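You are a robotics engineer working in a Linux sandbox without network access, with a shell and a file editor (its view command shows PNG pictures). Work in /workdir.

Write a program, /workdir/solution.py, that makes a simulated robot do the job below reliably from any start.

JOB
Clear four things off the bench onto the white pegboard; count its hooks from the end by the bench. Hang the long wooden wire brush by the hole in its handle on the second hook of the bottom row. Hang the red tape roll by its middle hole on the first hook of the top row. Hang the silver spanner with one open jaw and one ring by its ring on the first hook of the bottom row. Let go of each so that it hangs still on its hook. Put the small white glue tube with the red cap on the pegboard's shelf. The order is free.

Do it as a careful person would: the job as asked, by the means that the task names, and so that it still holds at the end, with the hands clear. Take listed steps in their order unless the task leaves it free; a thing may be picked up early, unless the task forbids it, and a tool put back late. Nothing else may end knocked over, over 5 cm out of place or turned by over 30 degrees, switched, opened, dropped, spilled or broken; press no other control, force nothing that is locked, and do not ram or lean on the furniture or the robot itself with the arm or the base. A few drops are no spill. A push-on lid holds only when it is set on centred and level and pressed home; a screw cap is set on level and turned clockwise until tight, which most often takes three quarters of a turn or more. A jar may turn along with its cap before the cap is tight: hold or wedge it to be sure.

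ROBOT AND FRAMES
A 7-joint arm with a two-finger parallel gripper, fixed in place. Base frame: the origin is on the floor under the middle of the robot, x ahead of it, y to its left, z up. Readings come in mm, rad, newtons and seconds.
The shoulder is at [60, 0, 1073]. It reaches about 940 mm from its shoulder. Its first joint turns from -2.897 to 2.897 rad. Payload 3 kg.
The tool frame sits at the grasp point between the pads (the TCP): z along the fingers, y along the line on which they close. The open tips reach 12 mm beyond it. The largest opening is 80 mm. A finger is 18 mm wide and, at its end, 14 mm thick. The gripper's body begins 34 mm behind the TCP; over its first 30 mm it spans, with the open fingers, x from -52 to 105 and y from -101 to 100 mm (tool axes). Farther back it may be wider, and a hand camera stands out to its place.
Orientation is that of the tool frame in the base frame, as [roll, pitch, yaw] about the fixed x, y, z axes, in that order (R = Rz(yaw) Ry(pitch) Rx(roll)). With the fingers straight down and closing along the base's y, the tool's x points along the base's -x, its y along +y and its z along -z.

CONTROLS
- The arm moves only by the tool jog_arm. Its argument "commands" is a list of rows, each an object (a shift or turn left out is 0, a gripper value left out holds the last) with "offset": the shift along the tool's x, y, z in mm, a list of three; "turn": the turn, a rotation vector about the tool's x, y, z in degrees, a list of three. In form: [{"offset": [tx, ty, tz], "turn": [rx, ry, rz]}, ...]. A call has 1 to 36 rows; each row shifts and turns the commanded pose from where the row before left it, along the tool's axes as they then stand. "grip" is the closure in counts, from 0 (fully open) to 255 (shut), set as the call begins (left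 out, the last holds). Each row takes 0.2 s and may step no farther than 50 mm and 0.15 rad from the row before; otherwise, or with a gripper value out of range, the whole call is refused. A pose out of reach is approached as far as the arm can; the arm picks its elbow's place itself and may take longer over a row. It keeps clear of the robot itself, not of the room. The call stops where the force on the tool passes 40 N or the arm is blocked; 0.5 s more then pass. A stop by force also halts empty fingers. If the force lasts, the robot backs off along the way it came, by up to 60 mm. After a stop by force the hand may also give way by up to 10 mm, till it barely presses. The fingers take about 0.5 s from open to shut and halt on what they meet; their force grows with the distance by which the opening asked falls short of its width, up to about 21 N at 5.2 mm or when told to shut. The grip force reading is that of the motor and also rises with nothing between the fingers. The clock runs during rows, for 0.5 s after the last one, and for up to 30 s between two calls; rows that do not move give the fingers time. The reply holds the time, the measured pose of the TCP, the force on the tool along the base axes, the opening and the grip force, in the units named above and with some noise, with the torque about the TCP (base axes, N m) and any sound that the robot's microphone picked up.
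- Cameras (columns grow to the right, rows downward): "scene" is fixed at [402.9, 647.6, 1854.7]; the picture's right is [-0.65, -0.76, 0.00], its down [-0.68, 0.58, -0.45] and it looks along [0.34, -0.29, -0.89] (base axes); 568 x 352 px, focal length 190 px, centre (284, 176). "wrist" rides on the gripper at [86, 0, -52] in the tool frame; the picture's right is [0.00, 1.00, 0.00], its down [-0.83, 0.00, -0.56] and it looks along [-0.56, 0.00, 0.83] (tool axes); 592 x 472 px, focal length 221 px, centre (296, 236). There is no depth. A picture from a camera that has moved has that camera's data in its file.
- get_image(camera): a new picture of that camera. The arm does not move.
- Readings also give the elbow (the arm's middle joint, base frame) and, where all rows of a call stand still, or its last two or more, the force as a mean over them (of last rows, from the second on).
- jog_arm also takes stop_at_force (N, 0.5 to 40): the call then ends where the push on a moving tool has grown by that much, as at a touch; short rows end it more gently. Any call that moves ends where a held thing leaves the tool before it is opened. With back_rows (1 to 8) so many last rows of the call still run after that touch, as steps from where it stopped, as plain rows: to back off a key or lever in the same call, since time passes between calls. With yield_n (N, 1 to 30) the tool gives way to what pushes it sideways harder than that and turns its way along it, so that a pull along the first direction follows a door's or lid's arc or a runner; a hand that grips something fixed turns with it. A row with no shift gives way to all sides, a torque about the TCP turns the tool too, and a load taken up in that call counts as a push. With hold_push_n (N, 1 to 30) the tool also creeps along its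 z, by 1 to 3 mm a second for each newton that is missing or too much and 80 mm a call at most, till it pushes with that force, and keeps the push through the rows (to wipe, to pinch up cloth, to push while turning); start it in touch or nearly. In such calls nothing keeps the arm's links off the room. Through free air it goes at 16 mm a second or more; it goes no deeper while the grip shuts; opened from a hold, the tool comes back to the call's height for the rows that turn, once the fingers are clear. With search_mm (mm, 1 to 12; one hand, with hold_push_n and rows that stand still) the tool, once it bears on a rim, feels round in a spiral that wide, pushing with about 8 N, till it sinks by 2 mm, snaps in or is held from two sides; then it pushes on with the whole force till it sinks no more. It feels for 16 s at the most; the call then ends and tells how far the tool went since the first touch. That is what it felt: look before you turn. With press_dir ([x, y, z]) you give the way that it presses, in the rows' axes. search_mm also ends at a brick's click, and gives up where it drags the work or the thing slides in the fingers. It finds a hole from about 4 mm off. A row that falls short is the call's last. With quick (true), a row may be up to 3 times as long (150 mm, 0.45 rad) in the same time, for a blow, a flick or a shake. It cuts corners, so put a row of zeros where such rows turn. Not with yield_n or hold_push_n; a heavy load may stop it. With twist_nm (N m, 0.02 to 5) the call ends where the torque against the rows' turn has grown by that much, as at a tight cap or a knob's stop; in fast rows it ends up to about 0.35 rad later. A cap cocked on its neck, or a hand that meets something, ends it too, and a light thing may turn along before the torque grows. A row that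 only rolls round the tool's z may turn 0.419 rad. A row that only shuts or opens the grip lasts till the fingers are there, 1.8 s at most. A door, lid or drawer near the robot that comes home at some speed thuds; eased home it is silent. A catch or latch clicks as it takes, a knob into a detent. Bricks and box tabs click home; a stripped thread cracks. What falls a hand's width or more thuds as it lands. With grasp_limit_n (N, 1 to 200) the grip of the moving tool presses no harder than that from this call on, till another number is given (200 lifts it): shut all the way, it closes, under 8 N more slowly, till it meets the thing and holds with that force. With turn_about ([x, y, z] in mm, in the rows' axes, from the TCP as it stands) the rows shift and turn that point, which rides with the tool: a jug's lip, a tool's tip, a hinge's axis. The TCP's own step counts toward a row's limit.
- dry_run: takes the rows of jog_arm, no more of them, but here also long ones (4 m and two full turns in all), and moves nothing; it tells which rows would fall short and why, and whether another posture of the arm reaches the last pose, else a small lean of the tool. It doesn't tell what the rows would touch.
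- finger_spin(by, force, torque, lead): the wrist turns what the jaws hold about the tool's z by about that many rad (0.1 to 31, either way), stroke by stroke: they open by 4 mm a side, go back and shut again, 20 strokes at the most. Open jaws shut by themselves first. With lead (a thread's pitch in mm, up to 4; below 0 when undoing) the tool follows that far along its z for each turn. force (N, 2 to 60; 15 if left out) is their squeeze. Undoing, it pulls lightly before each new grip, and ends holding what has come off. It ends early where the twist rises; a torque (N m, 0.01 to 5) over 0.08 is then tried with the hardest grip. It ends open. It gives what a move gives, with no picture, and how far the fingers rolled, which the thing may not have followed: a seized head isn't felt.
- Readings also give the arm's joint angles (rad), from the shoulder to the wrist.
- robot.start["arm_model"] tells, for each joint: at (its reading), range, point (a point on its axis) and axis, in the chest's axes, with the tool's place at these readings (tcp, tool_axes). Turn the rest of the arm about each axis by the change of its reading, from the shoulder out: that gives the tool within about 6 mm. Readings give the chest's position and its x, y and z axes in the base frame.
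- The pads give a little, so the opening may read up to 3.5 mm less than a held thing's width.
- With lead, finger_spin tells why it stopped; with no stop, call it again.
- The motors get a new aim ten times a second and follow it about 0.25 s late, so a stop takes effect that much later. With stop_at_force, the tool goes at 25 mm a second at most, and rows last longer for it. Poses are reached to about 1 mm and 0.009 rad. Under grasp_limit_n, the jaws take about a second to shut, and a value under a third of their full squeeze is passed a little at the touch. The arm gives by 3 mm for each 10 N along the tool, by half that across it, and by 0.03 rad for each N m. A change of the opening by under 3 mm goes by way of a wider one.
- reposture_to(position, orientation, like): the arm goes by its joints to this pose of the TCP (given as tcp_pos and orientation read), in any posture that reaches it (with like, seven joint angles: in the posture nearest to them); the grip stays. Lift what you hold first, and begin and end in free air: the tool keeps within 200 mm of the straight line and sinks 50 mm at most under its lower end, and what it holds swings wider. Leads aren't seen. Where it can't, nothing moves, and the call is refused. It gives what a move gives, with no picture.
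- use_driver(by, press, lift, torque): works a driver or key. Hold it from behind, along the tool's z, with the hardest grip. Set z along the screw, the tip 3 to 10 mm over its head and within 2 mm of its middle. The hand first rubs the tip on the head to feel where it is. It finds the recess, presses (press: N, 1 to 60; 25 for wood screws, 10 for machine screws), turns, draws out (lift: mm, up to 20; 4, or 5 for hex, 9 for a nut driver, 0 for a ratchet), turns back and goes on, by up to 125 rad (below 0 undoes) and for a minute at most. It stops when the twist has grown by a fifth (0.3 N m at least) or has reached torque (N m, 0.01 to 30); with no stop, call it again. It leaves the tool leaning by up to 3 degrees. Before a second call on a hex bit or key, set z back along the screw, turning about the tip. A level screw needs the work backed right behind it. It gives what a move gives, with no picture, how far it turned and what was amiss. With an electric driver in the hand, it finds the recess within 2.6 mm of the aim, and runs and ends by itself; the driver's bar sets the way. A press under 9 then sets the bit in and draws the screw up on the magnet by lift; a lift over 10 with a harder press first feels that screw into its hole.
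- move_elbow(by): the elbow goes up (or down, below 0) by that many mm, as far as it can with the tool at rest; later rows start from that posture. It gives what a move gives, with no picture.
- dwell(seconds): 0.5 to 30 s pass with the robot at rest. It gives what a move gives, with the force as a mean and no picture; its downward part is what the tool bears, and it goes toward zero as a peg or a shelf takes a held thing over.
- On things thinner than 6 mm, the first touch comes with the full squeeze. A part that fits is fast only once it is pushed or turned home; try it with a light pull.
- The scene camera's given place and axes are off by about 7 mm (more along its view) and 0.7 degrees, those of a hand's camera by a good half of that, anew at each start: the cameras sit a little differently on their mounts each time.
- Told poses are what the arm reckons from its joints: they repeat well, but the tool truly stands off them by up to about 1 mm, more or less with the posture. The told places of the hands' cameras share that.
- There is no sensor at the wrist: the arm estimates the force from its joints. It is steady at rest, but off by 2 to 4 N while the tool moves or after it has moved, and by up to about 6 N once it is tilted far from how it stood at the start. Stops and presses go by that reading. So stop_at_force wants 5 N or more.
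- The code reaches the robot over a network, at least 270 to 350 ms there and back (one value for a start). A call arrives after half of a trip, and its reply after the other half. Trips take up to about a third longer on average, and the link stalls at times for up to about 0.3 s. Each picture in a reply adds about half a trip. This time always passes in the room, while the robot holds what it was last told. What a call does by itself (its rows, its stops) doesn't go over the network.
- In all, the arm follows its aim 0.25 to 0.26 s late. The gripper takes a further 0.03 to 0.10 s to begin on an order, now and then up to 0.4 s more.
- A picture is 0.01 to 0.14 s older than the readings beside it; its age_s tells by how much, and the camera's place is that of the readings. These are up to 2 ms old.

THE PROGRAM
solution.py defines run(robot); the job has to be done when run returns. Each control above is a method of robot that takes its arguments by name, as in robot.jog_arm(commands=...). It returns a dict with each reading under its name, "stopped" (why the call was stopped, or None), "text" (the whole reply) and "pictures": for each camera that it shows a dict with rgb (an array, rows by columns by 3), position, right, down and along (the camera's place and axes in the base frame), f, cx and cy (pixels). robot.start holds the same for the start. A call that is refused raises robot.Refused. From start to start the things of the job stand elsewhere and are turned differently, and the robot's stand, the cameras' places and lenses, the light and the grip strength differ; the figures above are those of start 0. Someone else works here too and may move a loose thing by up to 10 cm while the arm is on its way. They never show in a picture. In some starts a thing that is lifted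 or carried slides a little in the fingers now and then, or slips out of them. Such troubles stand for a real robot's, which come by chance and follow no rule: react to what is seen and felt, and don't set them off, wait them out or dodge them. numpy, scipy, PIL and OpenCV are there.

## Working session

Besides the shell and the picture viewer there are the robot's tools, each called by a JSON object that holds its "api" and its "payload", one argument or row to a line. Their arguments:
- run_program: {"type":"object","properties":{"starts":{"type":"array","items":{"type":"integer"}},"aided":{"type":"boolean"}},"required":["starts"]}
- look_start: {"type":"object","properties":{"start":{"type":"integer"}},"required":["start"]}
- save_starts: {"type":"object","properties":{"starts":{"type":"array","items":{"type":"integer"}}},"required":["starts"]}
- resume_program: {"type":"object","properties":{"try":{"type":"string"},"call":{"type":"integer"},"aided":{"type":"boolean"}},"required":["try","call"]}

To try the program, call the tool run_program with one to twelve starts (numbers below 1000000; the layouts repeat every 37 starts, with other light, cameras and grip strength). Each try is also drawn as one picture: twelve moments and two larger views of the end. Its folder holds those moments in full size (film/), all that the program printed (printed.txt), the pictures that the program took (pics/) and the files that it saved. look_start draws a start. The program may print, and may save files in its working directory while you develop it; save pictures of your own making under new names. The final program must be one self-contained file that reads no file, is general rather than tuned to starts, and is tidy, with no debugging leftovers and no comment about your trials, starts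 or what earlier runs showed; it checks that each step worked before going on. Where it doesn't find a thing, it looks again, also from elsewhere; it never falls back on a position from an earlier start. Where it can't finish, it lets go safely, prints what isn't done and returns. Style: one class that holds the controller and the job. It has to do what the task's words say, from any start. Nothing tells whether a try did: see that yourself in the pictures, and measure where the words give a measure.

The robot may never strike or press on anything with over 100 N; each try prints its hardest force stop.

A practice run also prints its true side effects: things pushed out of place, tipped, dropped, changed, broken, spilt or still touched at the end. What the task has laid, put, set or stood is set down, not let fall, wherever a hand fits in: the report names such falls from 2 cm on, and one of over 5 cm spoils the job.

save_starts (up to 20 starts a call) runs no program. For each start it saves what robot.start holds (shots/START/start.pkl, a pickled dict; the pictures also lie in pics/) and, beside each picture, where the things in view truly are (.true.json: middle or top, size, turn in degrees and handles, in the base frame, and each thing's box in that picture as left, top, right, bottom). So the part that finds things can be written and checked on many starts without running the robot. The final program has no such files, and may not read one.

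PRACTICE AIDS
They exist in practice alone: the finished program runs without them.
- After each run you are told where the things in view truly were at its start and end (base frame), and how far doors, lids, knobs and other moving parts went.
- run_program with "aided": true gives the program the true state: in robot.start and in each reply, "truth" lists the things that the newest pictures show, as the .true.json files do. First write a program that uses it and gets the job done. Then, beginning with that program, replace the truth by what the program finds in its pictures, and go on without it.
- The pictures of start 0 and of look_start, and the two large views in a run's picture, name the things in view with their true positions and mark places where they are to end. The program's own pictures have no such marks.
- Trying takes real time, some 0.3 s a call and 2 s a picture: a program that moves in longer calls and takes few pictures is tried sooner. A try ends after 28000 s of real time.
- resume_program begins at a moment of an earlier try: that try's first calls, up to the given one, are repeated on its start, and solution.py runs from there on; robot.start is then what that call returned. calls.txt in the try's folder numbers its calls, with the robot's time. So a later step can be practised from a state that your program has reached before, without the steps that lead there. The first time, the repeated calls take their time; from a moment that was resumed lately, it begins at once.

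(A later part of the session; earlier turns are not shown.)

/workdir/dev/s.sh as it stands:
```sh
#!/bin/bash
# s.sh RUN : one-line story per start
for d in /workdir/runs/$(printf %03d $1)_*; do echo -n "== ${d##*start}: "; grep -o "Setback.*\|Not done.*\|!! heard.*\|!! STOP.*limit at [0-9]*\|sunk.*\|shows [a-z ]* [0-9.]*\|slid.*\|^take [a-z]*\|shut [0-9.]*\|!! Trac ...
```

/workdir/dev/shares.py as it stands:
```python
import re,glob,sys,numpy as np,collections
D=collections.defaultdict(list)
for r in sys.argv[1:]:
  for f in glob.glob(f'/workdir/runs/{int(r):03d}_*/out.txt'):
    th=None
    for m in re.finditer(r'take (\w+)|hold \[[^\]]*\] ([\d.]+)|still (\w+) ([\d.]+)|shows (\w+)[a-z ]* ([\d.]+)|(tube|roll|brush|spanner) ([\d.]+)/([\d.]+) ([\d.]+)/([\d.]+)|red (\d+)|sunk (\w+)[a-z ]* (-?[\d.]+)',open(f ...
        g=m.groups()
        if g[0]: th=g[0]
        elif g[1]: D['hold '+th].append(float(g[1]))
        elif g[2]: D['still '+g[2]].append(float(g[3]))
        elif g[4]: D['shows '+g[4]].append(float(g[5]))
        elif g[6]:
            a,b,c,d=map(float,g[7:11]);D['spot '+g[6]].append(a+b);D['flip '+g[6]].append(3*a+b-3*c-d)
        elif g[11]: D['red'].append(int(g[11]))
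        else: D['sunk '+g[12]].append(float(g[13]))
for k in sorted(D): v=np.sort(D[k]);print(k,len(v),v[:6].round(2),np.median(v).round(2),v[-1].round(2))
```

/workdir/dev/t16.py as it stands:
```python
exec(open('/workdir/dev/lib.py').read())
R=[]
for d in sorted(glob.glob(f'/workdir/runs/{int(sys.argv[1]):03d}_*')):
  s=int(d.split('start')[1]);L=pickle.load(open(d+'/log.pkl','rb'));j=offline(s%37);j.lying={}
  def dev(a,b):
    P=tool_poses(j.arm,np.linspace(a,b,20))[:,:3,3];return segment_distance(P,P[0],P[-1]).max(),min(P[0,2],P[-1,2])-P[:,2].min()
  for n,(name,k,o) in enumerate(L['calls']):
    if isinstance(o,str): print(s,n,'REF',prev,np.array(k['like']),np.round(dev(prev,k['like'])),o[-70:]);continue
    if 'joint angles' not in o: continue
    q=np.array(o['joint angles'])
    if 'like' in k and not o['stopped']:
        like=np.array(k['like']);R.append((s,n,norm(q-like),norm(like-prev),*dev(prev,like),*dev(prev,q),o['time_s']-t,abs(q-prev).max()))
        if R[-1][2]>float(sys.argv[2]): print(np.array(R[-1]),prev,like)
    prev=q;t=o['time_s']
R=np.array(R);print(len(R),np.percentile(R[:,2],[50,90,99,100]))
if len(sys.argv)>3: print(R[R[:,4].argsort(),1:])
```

```bash
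cd /workdir && dev/s.sh 24; python dev/t16.py 24 0.3 | sed 's/  */ /g'; python dev/shares.py 24
```

```text
== 11: glue|shut 18.2|sunk -0.44|tape|shut 53.5|!! heard: thud|Setback: the held thing left the tool|tape|Setback: the tape roll is not where it was|tape|shut 54.1|sunk 0.19|ok 0.75|wire|shut 29.4|!! heard: thud|Setback: the held thing left the tool|wire|shut 29.4|sunk -0.10|ok 0.87|spanner|shut 11.9|slid 11.9|spanner|shut 12.5|sunk -0.49|ok 0.78|ok 0.83|ok 0.91|ok 0.73|
== 13: glue|shut 18.2|sunk -2.36|tape|shut 54.0|sunk 0.96|ok 0.73|wire|shut 29.6|sunk -0.08|ok 0.96|spanner|shut 16.0|slid 15.9|spanner|shut 12.5|sunk -0.64|ok 0.78|ok 0.82|ok 0.9|ok 0.74|
== 14: tape|Setback: the tape roll is not where it was|tape|shut 53.5|sunk 0.97|ok 0.7|wire|shut 29.5|sunk -0.29|ok 0.88|glue|shut 16.8|slid 16.8|glue|shut 17.5|sunk -1.60|spanner|shut 13.1|slid 13.1|spanner|shut 12.4|sunk -1.28|ok 0.76|ok 0.8|ok 0.89|ok 0.71|
== 15: glue|shut 17.7|sunk -0.30|tape|shut 54.7|sunk 0.98|ok 0.75|wire|shut 29.4|sunk -0.58|ok 0.96|spanner|shut 13.1|slid 13.1|spanner|shut 12.2|sunk -0.43|ok 0.71|ok 0.81|ok 0.91|ok 0.76|
== 16: glue|shut 17.9|sunk 0.21|tape|shut 54.7|sunk 1.35|ok 0.77|wire|shut 29.6|sunk -1.13|ok 0.96|spanner|shut 12.9|slid 12.9|spanner|shut 12.2|sunk -0.86|ok 0.78|ok 0.83|ok 0.92|ok 0.72|
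== 2: tape|Setback: the tape roll is not where it was|tape|shut 55.0|sunk 1.21|ok 0.74|wire|shut 29.8|sunk -0.22|ok 0.96|glue|shut 18.9|slid 18.9|glue|shut 17.9|sunk -0.65|spanner|shut 13.8|slid 13.4|spanner|shut 12.5|Setback: the held thing left the tool|spanner|shut 12.5|sunk -0.15|ok 0.75|ok 0.79|ok 0.9|ok 0.72|
== 29: glue|shut 18.3|sunk -0.46|tape|shut 53.4|!! heard: thud|Setback: the held thing left the tool|tape|Setback: the tape roll is not where it was|tape|Setback: the tape roll is not where it was|wire|shut 29.6|sunk -1.55|ok 0.92|tape|shut 55.0|sunk 0.56|ok 0.79|spanner|spanner|shut 13.3|slid 13.3|spanner|shut 12.5|sunk -0.81|ok 0.74|ok 0.89|ok 0.82|ok 0.7|
== 30: glue|shut 17.8|Setback: the held thing left the tool|glue|shut 17.9|sunk -0.34|tape|shut 53.3|sunk 0.38|ok 0.76|wire|shut 29.8|sunk -1.01|ok 0.97|spanner|shut 13.1|slid 13.1|!! STOP jog_arm F 40|spanner|shut 12.4|sunk -0.42|ok 0.67|ok 0.84|ok 0.92|ok 0.76|
== 31: glue|shut 17.1|!! heard: thud|Setback: the held thing left the tool|tape|Setback: the tape roll is not where it was|wire|shut 29.3|!! heard: thud|Setback: the held thing left the tool|wire|shut 29.3|sunk -0.82|ok 0.96|spanner|shut 16.7|slid 16.7|spanner|shut 12.2|sunk -0.21|ok 0.69|ok 0.9|ok 0.77|Not done: the glue tube is not on the pegboard.|Not done: the tape roll is not on the pegboard.|
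== 63: glue|shut 17.5|sunk -2.15|wire|shut 29.4|sunk -0.30|ok 0.98|tape|shut 53.4|slid 53.4|tape|shut 53.6|sunk 1.02|ok 0.74|spanner|shut 13.1|Setback: the held thing left the tool|spanner|shut 12.9|slid 12.9|spanner|shut 12.3|sunk -0.25|ok 0.72|ok 0.9|ok 0.8|ok 0.75|
[ 11. 235. 0.4 0.65 1.58 0. 1.26 0. 1.7 0.52] [ 1.58 -0.16 -0.21 2.28 0.1 1.06 0.35] [ 1.81 0. -0.47 2.24 0.19 0.98 0.86]
[ 11. 251. 0.56 0.74 3.97 0. 5.26 0. 2.1 0.83] [ 1.11 -0.98 -0.76 2.29 -0.73 1.3 -2.09] [ 0.98 -1.23 -0.75 2.3 -0.93 1.41 -2.74]
[ 11. 253. 0.4 0.4 2.08 0. 0. 0. 1.1 0. ] [ 0.54 -1. -0.68 2.32 -0.69 1.19 -2.93] [ 0.76 -1.16 -0.74 2.29 -0.88 1.35 -2.8 ]
[ 11. 256. 0.56 0.38 4.13 0. 2.49 0. 2.2 0.29] [ 0.96 -0.91 -0.8 2.31 -0.74 1.35 -2.79] [ 0.98 -1.23 -0.75 2.3 -0.93 1.41 -2.74]
[ 11. 259. 0.39 0.65 20.18 0. 19.27 0. 1.6 0.32] [ 0.73 -0.74 -0.8 2.58 -1.02 1.46 -2.9 ] [ 0.98 -1.23 -0.75 2.3 -0.93 1.41 -2.74]
[ 13. 174. 0.52 0.65 15.23 0. 14.07 0. 2.5 0.55] [ 0.96 -0.95 -0.43 2.4 -0.64 1.2 -2.38] [ 0.96 -1.21 -0.75 2.3 -0.92 1.4 -2.74]
[ 13. 177. 0.52 0.28 1.13 0. 0.78 0. 1.4 0.29] [ 0.81 -1.1 -0.74 2.37 -0.86 1.24 -2.64] [ 0.96 -1.21 -0.75 2.3 -0.92 1.4 -2.74]
[ 13. 178. 0.75 0.34 7.74 0. 5.69 0. 1.7 0.39] [ 0.68 -1. -0.69 2.34 -0.66 1.19 -2.92] [ 0.67 -1.21 -0.76 2.19 -0.81 1.17 -2.77]
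[ 13. 180. 0.59 0.6 3.4 0. 0.72 0. 1.1 0.04] [ 0.48 -1.02 -0.62 2.35 -0.47 0.94 -3.03] [ 0.83 -1.2 -0.69 2.36 -0.8 1.15 -2.81]
13 181 REF [ 0.51 -1. -0.58 2.39 -0.47 0.97 -3.04] [ 0.63 -1.55 -0.55 2.56 -0.52 0.98 -3.04] [7. 0.] it found no way there; nothing moved
[ 13. 186. 0.52 0.52 8.83 0. 14.64 0. 1.7 0.3 ] [ 0.98 -1.23 -0.49 2.17 -0.66 1.23 -3.05] [ 0.96 -1.21 -0.75 2.3 -0.92 1.4 -2.74]
[ 13. 187. 0.46 0.51 6.39 0. 0.48 0. 1.5 0.25] [ 0.68 -1. -0.69 2.34 -0.67 1.18 -2.92] [ 0.95 -1.22 -0.79 2.26 -0.93 1.41 -3.02]
[ 13. 190. 0.46 0.46 4.28 0. 0.07 0. 1.2 0.04] [ 0.68 -1.03 -0.71 2.33 -0.72 1.22 -3.15] [ 0.95 -1.22 -0.79 2.26 -0.93 1.41 -3.02]
[ 13. 193. 0.51 0.51 10.54 0. 5.27 0. 2.2 0.27] [ 0.95 -0.84 -0.67 2.38 -0.94 1.3 -3.29] [ 0.95 -1.22 -0.79 2.26 -0.93 1.41 -3.02]
[ 13. 196. 0.51 0.34 2.78 0. 0.59 0. 1.4 0.22] [ 0.77 -1.02 -0.85 2.36 -0.9 1.24 -2.99] [ 0.95 -1.22 -0.79 2.26 -0.93 1.41 -3.02]
[ 13. 199. 0.49 0.55 6.55 0. 2.96 0. 1.4 0.15] [ 0.79 -1.02 -0.79 2.44 -0.63 1.1 -3.13] [ 0.95 -1.22 -0.79 2.26 -0.93 1.41 -3.02]
[ 13. 202. 0.51 0.62 18.04 0. 23.49 0. 1.7 0.49] [ 0.99 -1.33 -0.4 2.27 -1.17 1.15 -3.33] [ 0.95 -1.22 -0.79 2.26 -0.93 1.41 -3.02]
[ 13. 203. 0.36 0.51 0.43 0. 0.39 0. 1.6 0.26] [ 0.68 -0.99 -0.74 2.29 -0.68 1.19 -3.19] [ 0.88 -1.13 -0.73 2.3 -0.83 1.34 -2.8 ]
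[ 13. 204. 0.6 0.84 6.2 0. 0.2 0. 1.5 0.32] [ 0.69 -0.99 -0.68 2.33 -0.66 1.2 -2.94] [ 1.09 -1.27 -0.73 2.31 -0.99 1.48 -2.41]
[ 13. 206. 0.32 0.25 0.89 0. 0.02 0. 1.1 0.05] [ 0.88 -1.07 -0.61 2.37 -0.77 1.34 -2.56] [ 1.02 -1.17 -0.64 2.36 -0.88 1.45 -2.48]
[ 13. 207. 0.6 0.5 6.79 0. 0.94 0. 1.2 0.1 ] [ 0.84 -1.05 -0.59 2.38 -0.74 1.32 -2.59] [ 1.09 -1.27 -0.73 2.31 -0.99 1.48 -2.41]
[ 13. 210. 0.6 0.32 3.31 0. 5.55 0. 1.6 0.23] [ 0.91 -1.16 -0.89 2.3 -0.89 1.33 -2.37] [ 1.09 -1.27 -0.73 2.31 -0.99 1.48 -2.41]
[ 13. 212. 0.42 0.4 2.88 0. 0.05 0. 1.1 0.02] [ 0.64 -1.13 -0.49 2.22 -0.78 1.05 -2.63] [ 0.87 -1.26 -0.53 2.19 -0.97 1.21 -2.5 ]
[ 13. 215. 0.6 0.52 7.23 0. 9.2 0. 1.5 0.31] [ 0.87 -1.28 -0.39 2.4 -0.78 1.29 -2.31] [ 1.09 -1.27 -0.73 2.31 -0.99 1.48 -2.41]
[ 13. 217. 0.55 0.45 3.53 0. 0.06 0. 1.2 0.07] [ 0.55 -1.09 -0.51 2.21 -0.66 1.21 -2.73] [ 0.82 -1.24 -0.55 2.18 -0.88 1.39 -2.58]
[ 13. 218. 0.42 0.45 2.58 0. 0.96 0. 1.7 0.38] [ 0.48 -1.07 -0.51 2.22 -0.6 1.18 -2.77] [ 0.74 -1.16 -0.66 2.21 -0.79 1.32 -3. ]
[ 13. 219. 0.31 0.36 2.64 0. 0.2 0. 1.3 0.13] [ 0.5 -1.01 -0.62 2.24 -0.57 1.17 -3.15] [ 0.76 -1.17 -0.7 2.22 -0.67 1.31 -3.16]
[ 13. 220. 0.53 0.55 2.04 0. 0.29 0. 1.1 0.1 ] [ 0.59 -1.05 -0.68 2.23 -0.51 1.22 -3.28] [ 0.93 -1.25 -0.77 2.21 -0.81 1.41 -3.18]
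[ 13. 221. 0.38 0.52 8.34 0. 3.23 0. 1.4 0.18] [ 0.65 -1.02 -0.74 2.24 -0.53 1.22 -3.38] [ 0.75 -1.33 -0.93 2.29 -0.89 1.2 -3.42]
[ 13. 222. 0.33 0.6 3.08 0. 0.19 0. 1.3 0.19] [ 0.59 -1.14 -0.92 2.32 -0.68 1.04 -3.55] [ 0.87 -1.41 -0.95 2.28 -1.04 1.28 -3.36]
[ 13. 223. 0.44 0.53 3.76 0. 3.01 0. 1.3 0.18] [ 0.74 -1.23 -0.97 2.3 -0.87 1.12 -3.46] [ 1. -1.26 -0.82 2.2 -0.98 1.46 -3.22]
[ 13. 226. 0.48 0.57 7.28 0. 7.81 0. 2.1 0.19] [ 0.59 -1.03 -0.74 2.04 -0.9 1.41 -3.47] [ 1. -1.26 -0.82 2.2 -0.98 1.46 -3.22]
[ 13. 262. 0.5 0.63 10.25 0. 16.78 0. 2.9 0.61] [ 1.04 -1.3 -1.3 2.38 -1.89 0.48 -2.77] [ 1.02 -1.07 -1.06 2.25 -1.52 0.64 -2.44]
[15. 24. 0.42 0.65 16.84 0. 10.72 0. 1.7 0.36] [-1.19 -0.88 0.63 1.72 0.76 0.67 1.23] [-1.37 -1.25 0.82 2.05 1.08 0.66 1.29]
[15. 27. 0.37 0.33 1.15 0. 0.23 0. 1.1 0.05] [-1.27 -1.12 0.8 2.06 0.88 0.57 1.46] [-1.37 -1.25 0.82 2.05 1.08 0.66 1.29]
[ 15. 175. 0.62 0.73 4.08 0. 4.43 0. 2.1 0.85] [ 1.17 -1.04 -0.8 2.29 -0.78 1.35 -2.08] [ 1.01 -1.25 -0.75 2.3 -0.96 1.44 -2.72]
[ 15. 178. 0.55 0.54 6.44 0. 0.55 0. 1.2 0.13] [ 0.69 -0.97 -0.66 2.32 -0.83 1.2 -2.87] [ 1.01 -1.25 -0.75 2.3 -0.96 1.44 -2.72]
[ 15. 181. 0.62 0.32 4.5 0. 2.99 0. 1.6 0.3 ] [ 0.97 -1.14 -0.79 2.47 -0.76 1.38 -2.83] [ 1.01 -1.25 -0.75 2.3 -0.96 1.44 -2.72]
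[ 15. 182. 0.32 0.56 2.38 0. 3.29 0. 1.5 0.24] [ 0.67 -0.99 -0.69 2.33 -0.66 1.19 -2.93] [ 1.05 -1.33 -0.87 2.44 -0.68 1.08 -2.98]
[ 15. 183. 0.52 0.52 4.09 0. 0.08 0. 1.1 0.03] [ 0.92 -1.19 -0.84 2.46 -0.5 0.98 -3.12] [ 1.17 -1.41 -0.89 2.42 -0.78 1.17 -2.91]
[ 15. 186. 0.62 0.3 5.89 0. 6.95 0. 1.7 0.39] [ 1.07 -1.28 -0.97 2.44 -0.99 1.57 -2.75] [ 1.01 -1.25 -0.75 2.3 -0.96 1.44 -2.72]
[ 15. 187. 1.04 0.67 26.97 0. 21.27 0. 2.1 0.7 ] [ 0.67 -0.99 -0.69 2.33 -0.66 1.19 -2.93] [ 0.63 -1.53 -0.63 2.16 -0.9 1.22 -3.2 ]
[ 15. 189. 0.5 0.65 2.27 0. 3.97 0. 1.3 0.19] [ 0.54 -1.18 -0.73 2.23 -0.59 1.16 -3.33] [ 0.94 -1.21 -0.79 2.26 -0.92 1.4 -3.03]
[ 15. 191. 0.46 0.42 1.67 0. 0.03 0. 1.1 0.02] [ 0.67 -1.06 -0.71 2.31 -0.74 1.14 -3.28] [ 0.89 -1.24 -0.75 2.28 -0.95 1.31 -3.14]
[ 15. 193. 0.38 0.38 1.39 0. 0.03 0. 1.1 0.03] [ 0.71 -1.11 -0.66 2.38 -0.74 1.27 -3.28] [ 0.92 -1.24 -0.7 2.35 -0.9 1.44 -3.12]
[ 15. 194. 0.46 0.45 4.58 0. 0.86 0. 1.2 0.08] [ 0.7 -1.09 -0.66 2.37 -0.72 1.28 -3.25] [ 0.94 -1.21 -0.79 2.26 -0.92 1.4 -3.03]
[ 15. 197. 0.35 0.6 9.5 0. 5.35 0. 1.6 0.31] [ 0.88 -1.02 -1.07 2.18 -1.06 1. -3.25] [ 0.94 -1.21 -0.79 2.26 -0.92 1.4 -3.03]
16 24 REF [-1.03 -0.99 0.56 2.26 0.72 1.02 1.51] [-1.28 -1.36 0.76 2.1 1. 0.75 1.4 ] [22. 0.] it found no way there; nothing moved
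[16. 26. 0.31 0.38 7.8 0. 3.7 0. 2. 0.16] [-1.05 -1.09 0.62 2.22 0.7 0.78 1.47] [-1.17 -1.35 0.71 2.16 0.92 0.77 1.39]
[16. 27. 0.35 0.43 2.66 0. 0.61 0. 2.1 0.1 ] [-1.03 -1.25 0.72 2.18 0.72 0.66 1.51] [-1.28 -1.36 0.76 2.1 1. 0.75 1.4 ]
[16. 94. 1.24 0.62 24.26 0. 26.24 0. 2.3 0.74] [ 0.37 -0.68 -0.58 1.99 0.18 0.94 -0.53] [ 0.53 -1.26 -0.54 1.97 0.18 1.06 -0.56]
2 24 REF [-1.09 -0.98 0.56 2.35 0.65 0.98 1.4 ] [-1.26 -1.38 0.74 2.11 0.99 0.76 1.39] [28. 0.] it found no way there; nothing moved
[ 2. 27. 0.34 0.39 0.95 0. 0.31 0. 1.1 0.1 ] [-1.07 -1.27 0.72 2.14 0.71 0.73 1.54] [-1.26 -1.38 0.74 2.11 0.99 0.76 1.39]
[ 2. 149. 0.75 0.7 23.86 0. 10.17 0. 1.5 0.3 ] [ 0.83 -0.86 -0.21 2.3 -0.8 1.35 -2.78] [ 0.98 -1.33 -0.62 2.42 -0.89 1.5 -2.62]
[ 2. 150. 0.4 0.34 2.6 0. 0.62 0. 1.1 0.06] [ 0.53 -1.08 -0.5 2.47 -0.55 1.21 -2.9 ] [ 0.72 -1.23 -0.57 2.41 -0.72 1.27 -2.8 ]
[ 2. 151. 0.65 0.65 3.73 0. 0.01 0. 1.1 0.02] [ 0.49 -1.11 -0.5 2.44 -0.52 1.14 -2.95] [ 0.87 -1.32 -0.61 2.39 -0.84 1.37 -2.7 ]
[ 2. 153. 0.32 0.32 1.24 0. 0.03 0. 1. 0.02] [ 0.45 -1.25 -0.45 2.51 -0.6 1.29 -3. ] [ 0.64 -1.33 -0.49 2.5 -0.75 1.43 -2.86]
[ 2. 154. 0.75 0.77 2.66 0. 0.8 0. 1.2 0.17] [ 0.44 -1.25 -0.44 2.52 -0.61 1.3 -2.99] [ 0.98 -1.33 -0.62 2.42 -0.89 1.5 -2.62]
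[ 2. 156. 0.39 0.44 2.43 0. 0.03 0. 1.3 0.05] [ 0.82 -1.19 -0.56 2.43 -0.36 1.59 -3.03] [ 1.09 -1.34 -0.63 2.4 -0.55 1.73 -2.84]
[ 2. 157. 0.75 0.68 4.41 0. 4.7 0. 1.5 0.42] [ 0.85 -1.19 -0.58 2.42 -0.4 1.62 -3.03] [ 0.98 -1.33 -0.62 2.42 -0.89 1.5 -2.62]
[ 2. 158. 0.68 0.58 1.83 0. 9.15 0.42 2. 0.68] [ 0.53 -1.08 -0.5 2.48 -0.55 1.2 -2.9 ] [ 0.77 -1.31 -0.73 2.52 -0.48 1.01 -3.25]
[ 2. 161. 0.43 0.52 2.59 0. 1.66 0. 1.1 0.11] [ 0.79 -1.4 -0.67 2.28 -0.15 1.5 -3.51] [ 0.98 -1.49 -0.68 2.24 -0.44 1.7 -3.2 ]
[ 2. 250. 0.41 0.53 17.36 0. 22.87 0. 2.3 0.45] [ 1.22 -0.89 -0.39 1.85 -0.53 1. 0.76] [ 1.1 -0.93 -0.74 2.01 -0.7 1.07 0.46]
[ 29. 185. 0.61 0.81 33.39 0. 19.56 0. 1.6 0.41] [ 0.98 -0.77 -0.24 2.29 -0.72 1.24 -2.69] [ 1.12 -1.28 -0.71 2.33 -0.99 1.49 -2.58]
[ 29. 188. 0.35 0.33 2.39 0. 0.55 0. 1.2 0.1 ] [ 0.89 -1.17 -0.65 2.45 -0.88 1.43 -2.68] [ 1.12 -1.28 -0.71 2.33 -0.99 1.49 -2.58]
[ 31. 172. 0.4 0.74 7.53 0. 4.65 0. 2. 0.75] [ 0.2 -0.9 -0.61 2.25 -0.74 1.26 -2.1 ] [ 0.24 -1.19 -0.78 2.27 -0.94 1.39 -2.72]
[63. 70. 0.31 0.77 3.13 0. 3.1 0. 1.9 0.64] [ 1.82 -0.06 -0.65 2.42 0.39 0.93 -1.6 ] [ 1.49 -0.02 -0.54 2.52 0.56 0.85 -2.25]
[ 63. 299. 0.36 0.76 17.19 0. 17.41 0. 1.9 0.51] [ 2.04 -0.06 -0.67 2.32 -0.01 0.89 -0.22] [ 1.98 0.03 -1.1 2.51 0.04 0.62 -0.74]
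1371 [0.03 0.13 0.6 1.24]
flip brush 36 [0.37 0.37 0.38 0.39 0.42 0.42] 0.54 0.67
flip roll 42 [-0.02 -0.02 -0.01 -0.01 -0.01 -0.01] 0.01 0.06
flip spanner 66 [0.22 0.24 0.24 0.24 0.25 0.25] 0.36 0.68
flip tube 32 [-0.01  0.35  0.39  0.42  0.43  0.43] 1.68 2.82
hold spanner 140 [0.6  0.61 0.62 0.62 0.65 0.65] 0.77 0.85
hold tape 63 [0.61 0.75 0.75 0.75 0.75 0.75] 0.78 0.84
hold wire 140 [0.81 0.83 0.85 0.85 0.86 0.86] 0.91 0.97
red 26 [0 0 0 0 0 0] 340.0 445
shows spanner 20 [0.67 0.69 0.7  0.71 0.71 0.72] 0.74 0.78
shows tape 18 [0.7  0.73 0.74 0.74 0.75 0.75] 0.79 0.84
shows wire 20 [0.87 0.88 0.89 0.89 0.9  0.9 ] 0.92 0.98
spot brush 36 [1.26 1.27 1.28 1.28 1.28 1.28] 1.42 1.6
spot roll 42 [0.88 0.94 0.94 1.03 1.25 1.35] 1.47 1.58
spot spanner 66 [1.27 1.35 1.36 1.44 1.45 1.45] 1.63 1.8
spot tube 32 [0.8  0.86 0.87 0.89 0.89 0.9 ] 1.65 1.71
still glue 26 [0.58 0.64 0.65 0.65 0.65 0.66] 0.76 0.88
still span 46 [0.62 0.64 0.64 0.64 0.64 0.65] 0.71 0.84
still tape 36 [0.23 0.23 0.25 0.31 0.38 0.39] 0.69 0.77
still wire 24 [0.64 0.71 0.74 0.74 0.75 0.75] 0.82 0.9
sunk glue 9 [-2.36 -2.15 -1.61 -0.65 -0.46 -0.45] -0.46 0.22
sunk spanner 10 [-1.28 -0.86 -0.82 -0.64 -0.49 -0.43] -0.46 -0.16
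sunk tape 9 [0.19 0.38 0.57 0.97 0.97 0.98] 0.97 1.35
sunk wire 10 [-1.55 -1.13 -1.02 -0.82 -0.58 -0.31] -0.45 -0.08
```

```bash
cd /workdir && wc -l src/* && cat src/60_control.py
```

```text
  138 src/10_geom.py
   89 src/20_pictures.py
   82 src/30_shapes.py
   82 src/40_arm.py
  189 src/45_board.py
  164 src/50_things.py
  241 src/60_control.py
  316 src/70_job.py
 1301 total


# ---------------------------------------------------------------- the controller and the job

HOVER = shift(z=-95)                                # the tool drawn back along its fingers
SPARE = 18                                          # how much wider than a thing the fingers open
RAKE_OPENING = 30
NUDGES = [shift(), shift(), shift(-2, 0, -1), shift(2, 0, 1), shift(y=2), shift(y=-2)]      # of a way, try by try
SLIPS = np.array([shift(x, 0, z) @ turn(Y, tilt)    # how a thing may have moved in the fingers
                  for x, z, tilt in product((0, -5, 5, -11, 11), (0, 5, -3), (0, -8, 8, -18, 18))])
OVERVIEW = shift(-220, -250, 1420) @ facing(42, 180)


class Setback(Exception):
    """A step that didn't work."""


class NoWay(Setback):
    """A move that the arm can't make."""


class PegboardJob:
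    def __init__(self, robot):
        self.robot = robot
        self.random = np.random.default_rng(0)
        self.arm = arm_from(robot.start)
        self.read(robot.start)
        self.mount = inverse(self.tool) @ told_pose(robot.start["pictures"]["wrist"])
        self.aim = self.tool                        # the commanded pose, from which the next rows count
        self.boxes, self.rods = [], []              # the furniture
        self.prongs = {}                            # by thing: the prong that it belongs on
        self.lying = {}                             # by thing: its pose on the bench
        self.placed = {}                            # by thing: its pose on the board
        self.tries = dict.fromkeys(THINGS, 0)       # by thing: how often the hand went for it
        self.leeway = 0                             # how far plans may cut into the room of other lying things
        self.thing, self.held = None, None          # what the fingers hold, and its pose in the tool frame

    # ------------------------------------------------------------ moving

    def read(self, reply):
        axes = Rotation.from_euler("xyz", reply["orientation"]).as_matrix()
        self.tool = self.arm.base @ frame(axes, reply["tcp_pos"])
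        self.force = self.arm.base[:3, :3] @ reply["contact_force"]
        self.posture = np.array(reply["joint angles"])
        self.opening = reply["width"]
        return reply["stopped"]

    def jog(self, *poses, step=25, angle=0.1, **options):
        """Moves the tool in straight legs through the poses. Gives why it was stopped, or None."""
        start = self.aim if norm(between(self.aim, self.tool) * (1, 1, 1, 100, 100, 100)) < 4 else self.tool
        path, self.aim = [start, *subdivide(start, poses, step, angle)], poses[-1]
        rows = [{"offset": leg[:3].tolist(), "turn": np.degrees(leg[3:]).tolist()}
                for leg in map(between, path, path[1:])]
        for first in range(0, len(rows), 36):
            stopped = self.read(self.robot.jog_arm(commands=rows[first:first + 36], **options))
            if stopped:
                self.aim = self.tool
                return stopped
        return None

    def move(self, *poses, **options):
        """A jog that has to arrive."""
        stopped = self.jog(*poses, **options)
        if stopped or norm(between(self.tool, poses[-1])[:3]) > 8:
            raise Setback(stopped or "the arm fell short")

    def set_opening(self, opening):
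        grip = int(np.clip(round(255 * (1 - opening / 80)), 0, 255))
        self.read(self.robot.jog_arm(commands=[{"offset": [0, 0, 0]}] * 4, grip=grip))

    def holding(self):
        return self.thing is not None and self.opening > self.thing.width / 4

    def gap(self, spheres, rods=(), but=None):
        """The gaps between sets of spheres and the room. For the hand at work on a thing, name it as but:
        that leaves out the thing and what it may rest on."""
        boxes = self.boxes + ([] if but else [BENCH, SHELF])
        things = [(a, b, radius - self.leeway * (name in self.lying))
                  for name, pose in {**self.lying, **self.placed}.items() if THINGS[name] is not but
                  for a, b, radius in carry_rods(pose, THINGS[name].rods)]
        return clearance(spheres, boxes, [*self.rods, *things, *rods])

    def hand_gap(self, thing, opening, *poses):
        """The smallest gap that the hand has on straight legs through the poses while at work on a thing."""
        poses = [poses[0], *subdivide(poses[0], poses[1:], 15, 0.15)]
        body, fingers = (carry_beads(poses, beads(rods)) for rods in (HAND_RODS, finger_rods(opening)))
        return min(self.gap(np.hstack([body, fingers]), but=thing).min(), clearance(body, [BENCH, SHELF]).min())

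    def thing_gaps(self, thing, places):
        return self.gap(carry_beads(places, beads(thing.rods)), but=thing)

    def posture_for(self, *poses, least_ease=0.1):
        """The best posture in which to begin straight legs through the poses, or None."""
        seeds = self.random.uniform(*self.arm.limits.T, (150, 7))
        seeds[:, 3], seeds[0] = 2, self.posture
        postures, there = reach(self.arm, seeds, poses[0], 30)
        first, ease = postures, there.astype(float)
        for pose in subdivide(poses[0], poses, 40, 0.15):
            first, postures, ease = (kept[ease > least_ease] for kept in (first, postures, ease))
            if not len(first):
                return None
            postures, there = reach(self.arm, postures, pose, 4)
            ease = np.min([ease * there, joint_slack(self.arm, postures) / 0.4,
                           self.gap(link_beads(self.arm, postures)) / 70], axis=0)
        elbow = (link_moves(self.arm, first)[:, 3] @ np.r_[self.arm.points[3], 1])[:, 2]
        merit = np.where(ease > least_ease, ease + elbow / 1000 - 0.08 * norm(first - self.posture), -np.inf)
        return first[merit.argmax()] if ease.max() > least_ease else None

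    def route_gaps(self, postures):
        """The gaps of the links to the room, of the hand to the room and the trunk, and of the hand to the upper arm."""
        links = link_beads(self.arm, postures)
        load = carry_rods(self.held, self.thing.rods) if self.thing else []
        hand = carry_beads(tool_poses(self.arm, postures), beads(HAND_RODS + finger_rods(self.opening) + load))
        shoulder = carry(self.arm.base, self.arm.points[1])
        trunk = [(shoulder - 300 * Z, shoulder, 100)]
        upper_arm = (norm(hand[:, :, None, :3] - links[:, None, :3, :3]) - hand[..., 3:] - 60).min((1, 2))
        return np.array([self.gap(links), self.gap(hand, rods=trunk), upper_arm])

    def route_to(self, posture, detour):
        """Postures that lead clear of everything to the given one, on as short a way as is found.
        With detour, the way is drawn aside at random by about that many rad."""
        straight = np.linspace(self.posture, posture, 4)
        wanted = straight + np.outer((0, 1, 1, 0), detour * self.random.normal(size=7))
        routes = wanted[None].copy()
        for count in range(12):
            routes[:, 1:3] = np.clip(routes[:, 1:3], *(self.arm.limits + (0.15, -0.15)).T)
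            postures = np.linspace(routes[:, :-1], routes[:, 1:], 12, axis=2).reshape(len(routes), -1, 7)
            gaps = self.route_gaps(postures.reshape(-1, 7)).reshape(3, len(routes), -1)
            attainable = np.minimum(*(gaps[..., [end]] - 8 + 50 * norm(postures - postures[0, end]) for end in (0, -1)))
            lack = np.maximum(np.minimum(attainable, 45) - gaps, 0)
            best = (norm(routes - wanted).sum(1) + lack.max((0, 2)) + lack.mean(2).sum(0)).argmin()
            route = routes[best]
            if count % 4 == 0 and not lack[:, best].any():
                break
            routes = wanted + (route - wanted) * np.minimum(self.random.uniform(0.5, 1.5, (30, 1, 1)), 1)
            nudges = self.random.normal(size=(30, 1, 7)) + 0.5 * self.random.normal(size=(30, 2, 7))
            routes[:, 1:3] += np.geomspace(0.02, 0.2 + 0.03 * count, 30)[:, None, None] * nudges
            routes[0] = route
        if (np.minimum(attainable, 12) > gaps)[:, best].any():
            raise NoWay("there is no clear way for the arm")
        corners = route if count or detour else route[::3]
        return np.concatenate([np.linspace(a, b, int(norm(b - a) / 0.8) + 2)[1:] for a, b in zip(corners, corners[1:])])

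    def go_by(self, route, pose):
        """Goes through the postures of a route that ends at a pose. Tells whether the arm kept to them."""
        for like, stop in zip(route, inverse(self.arm.base) @ [*tool_poses(self.arm, route)[:-1], pose]):
            try:
                stopped = self.read(self.robot.reposture_to(
                    position=stop[:3, 3].tolist(), orientation=roll_pitch_yaw(stop).tolist(), like=like.tolist()))
            except self.robot.Refused:
                return False
            if stopped:
                raise Setback(stopped)
            if norm(self.posture - like) > 0.4:
                if DEBUG: print("!! MISS", norm(self.posture - like))
                return False
        return True

    def travel(self, pose, posture=None):
        """Takes the tool to a pose by the arm's joints."""
        if posture is None and self.hand_gap(None, self.opening, pose) > 10:
            posture = self.posture_for(pose)
        if posture is None:
            raise NoWay("a pose is out of reach")
        for detour in (0, 0.05, 0.1, 0.15, 0.2, 0.25):
            if self.go_by(self.route_to(posture, detour), pose):
                self.read(self.robot.dwell(seconds=0.5))
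                self.aim = pose
                return
        raise NoWay("the arm found no way")

    # ------------------------------------------------------------ looking

    def look(self):
        """A picture from the wrist camera, with the fingers and the palm masked out."""
        shot = self.robot.get_image(camera="wrist")["pictures"]["wrist"]
        free = np.pad(np.ones(np.subtract(shot["rgb"].shape[:2], 6), np.uint8), 3)
        picture = Picture(blur(shot["rgb"], 0.7), self.mount, shot["f"],
                          np.array([shot["cx"], shot["cy"]]) - 0.5, free)
        finger = ((11, -2, 14), (11, 17, 14), (13, -2, -40), (13, 30, -40), (13, 30, -22))
        for side in (-1, 1):
            corners = [(face * x, side * (self.opening / 2 + y), z) for face in (-1, 1) for x, y, z in finger]
            cv2.fillConvexPoly(free, cv2.convexHull(project(picture, corners).astype(np.int32)), 0)
        free[int(project(picture, (19, 0, -32))[1]):] = 0
        return picture._replace(pose=self.tool @ picture.pose)

    def find_board(self):
        """Draws the hand back over the shoulder and pans till the pegboard is in view."""
        wrist = self.arm.points[1] + (140, 10, 420)
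        self.jog(shift(-100) @ self.tool)
        for pan in (-15, -55, 25, 65, -95):
            self.jog(shift(*wrist) @ turn(Z, pan) @ shift(160) @ facing(40, 180), step=40, angle=0.14)
            placing = rough_board(self.look())
            if placing is not None:
                return placing
        raise Setback("the pegboard is not in view")

    def enter_room(self, placing):
        base = base_in_room(placing)
        self.tool = base @ inverse(self.arm.base) @ self.tool
        self.arm = self.arm._replace(base=base)
        self.boxes, self.rods = FIXED_BOXES + [HOOK_SPACE], MAGNIFIER_RODS + carry_rods(base, STAND_RODS)

    def measure_board(self):
        """Looks at the board from several sides: that places it, calibrates the camera and shows the hooks."""
        placing, pictures = self.find_board(), []
        for aside in (0, 50, -50):
            self.enter_room(placing)
            for y, z, yaw, dip, roll in BOARD_VIEWS:
                with suppress(Setback):
                    self.travel(shift(-190, y + aside, z) @ turn(Z, yaw) @ facing(dip, roll))
                    picture = self.look()
                    pictures.append(picture._replace(pose=inverse(self.arm.base) @ picture.pose))
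            if len(pictures) < 3:
                continue
            placing, error, misfit = calibrate(pictures, placing)
            self.enter_room(placing)
            bottom, top = find_hooks([p._replace(pose=self.arm.base @ p.pose @ error) for p in pictures], placing[3])
            if DEBUG: print("board", placing, between(np.eye(4), error), misfit, np.array(sum(bottom + top, [])).ravel())
            if misfit < 0.5 and len(bottom) >= 2 and top:
                self.mount, self.boxes = self.mount @ error, FIXED_BOXES
                self.prongs = {SPANNER.name: bottom[0][0], BRUSH.name: bottom[1][0], TAPE.name: top[0][0]}
                for prong in sum(bottom + top, []):
                    tip, bend, root = on_prongs(prong, [0, TIP_LENGTH, TIP_LENGTH + prong.length])
                    self.rods += [(tip, bend, PRONG_RADIUS), (bend, root, PRONG_RADIUS)]
                return
        raise Setback("the hooks could not be made out")

    def survey(self, things):
        """Finds the things on the bench; looks from more places for those that don't show."""
        self.lying = {}
        for views in BENCH_VIEWS:
            pictures = []
            for x, y, yaw in views:
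                with suppress(Setback):
                    self.travel(shift(x, y, BENCH_TOP + 290) @ turn(Z, yaw) @ FINGERS_DOWN)
                    pictures.append(self.look())
            found = {thing.name: spot(thing, pictures) for thing in things if pictures and thing.name not in self.lying}
            self.lying.update({name: pose for name, pose in found.items() if pose is not None})
            if len(self.lying) == len(things):
                return
```

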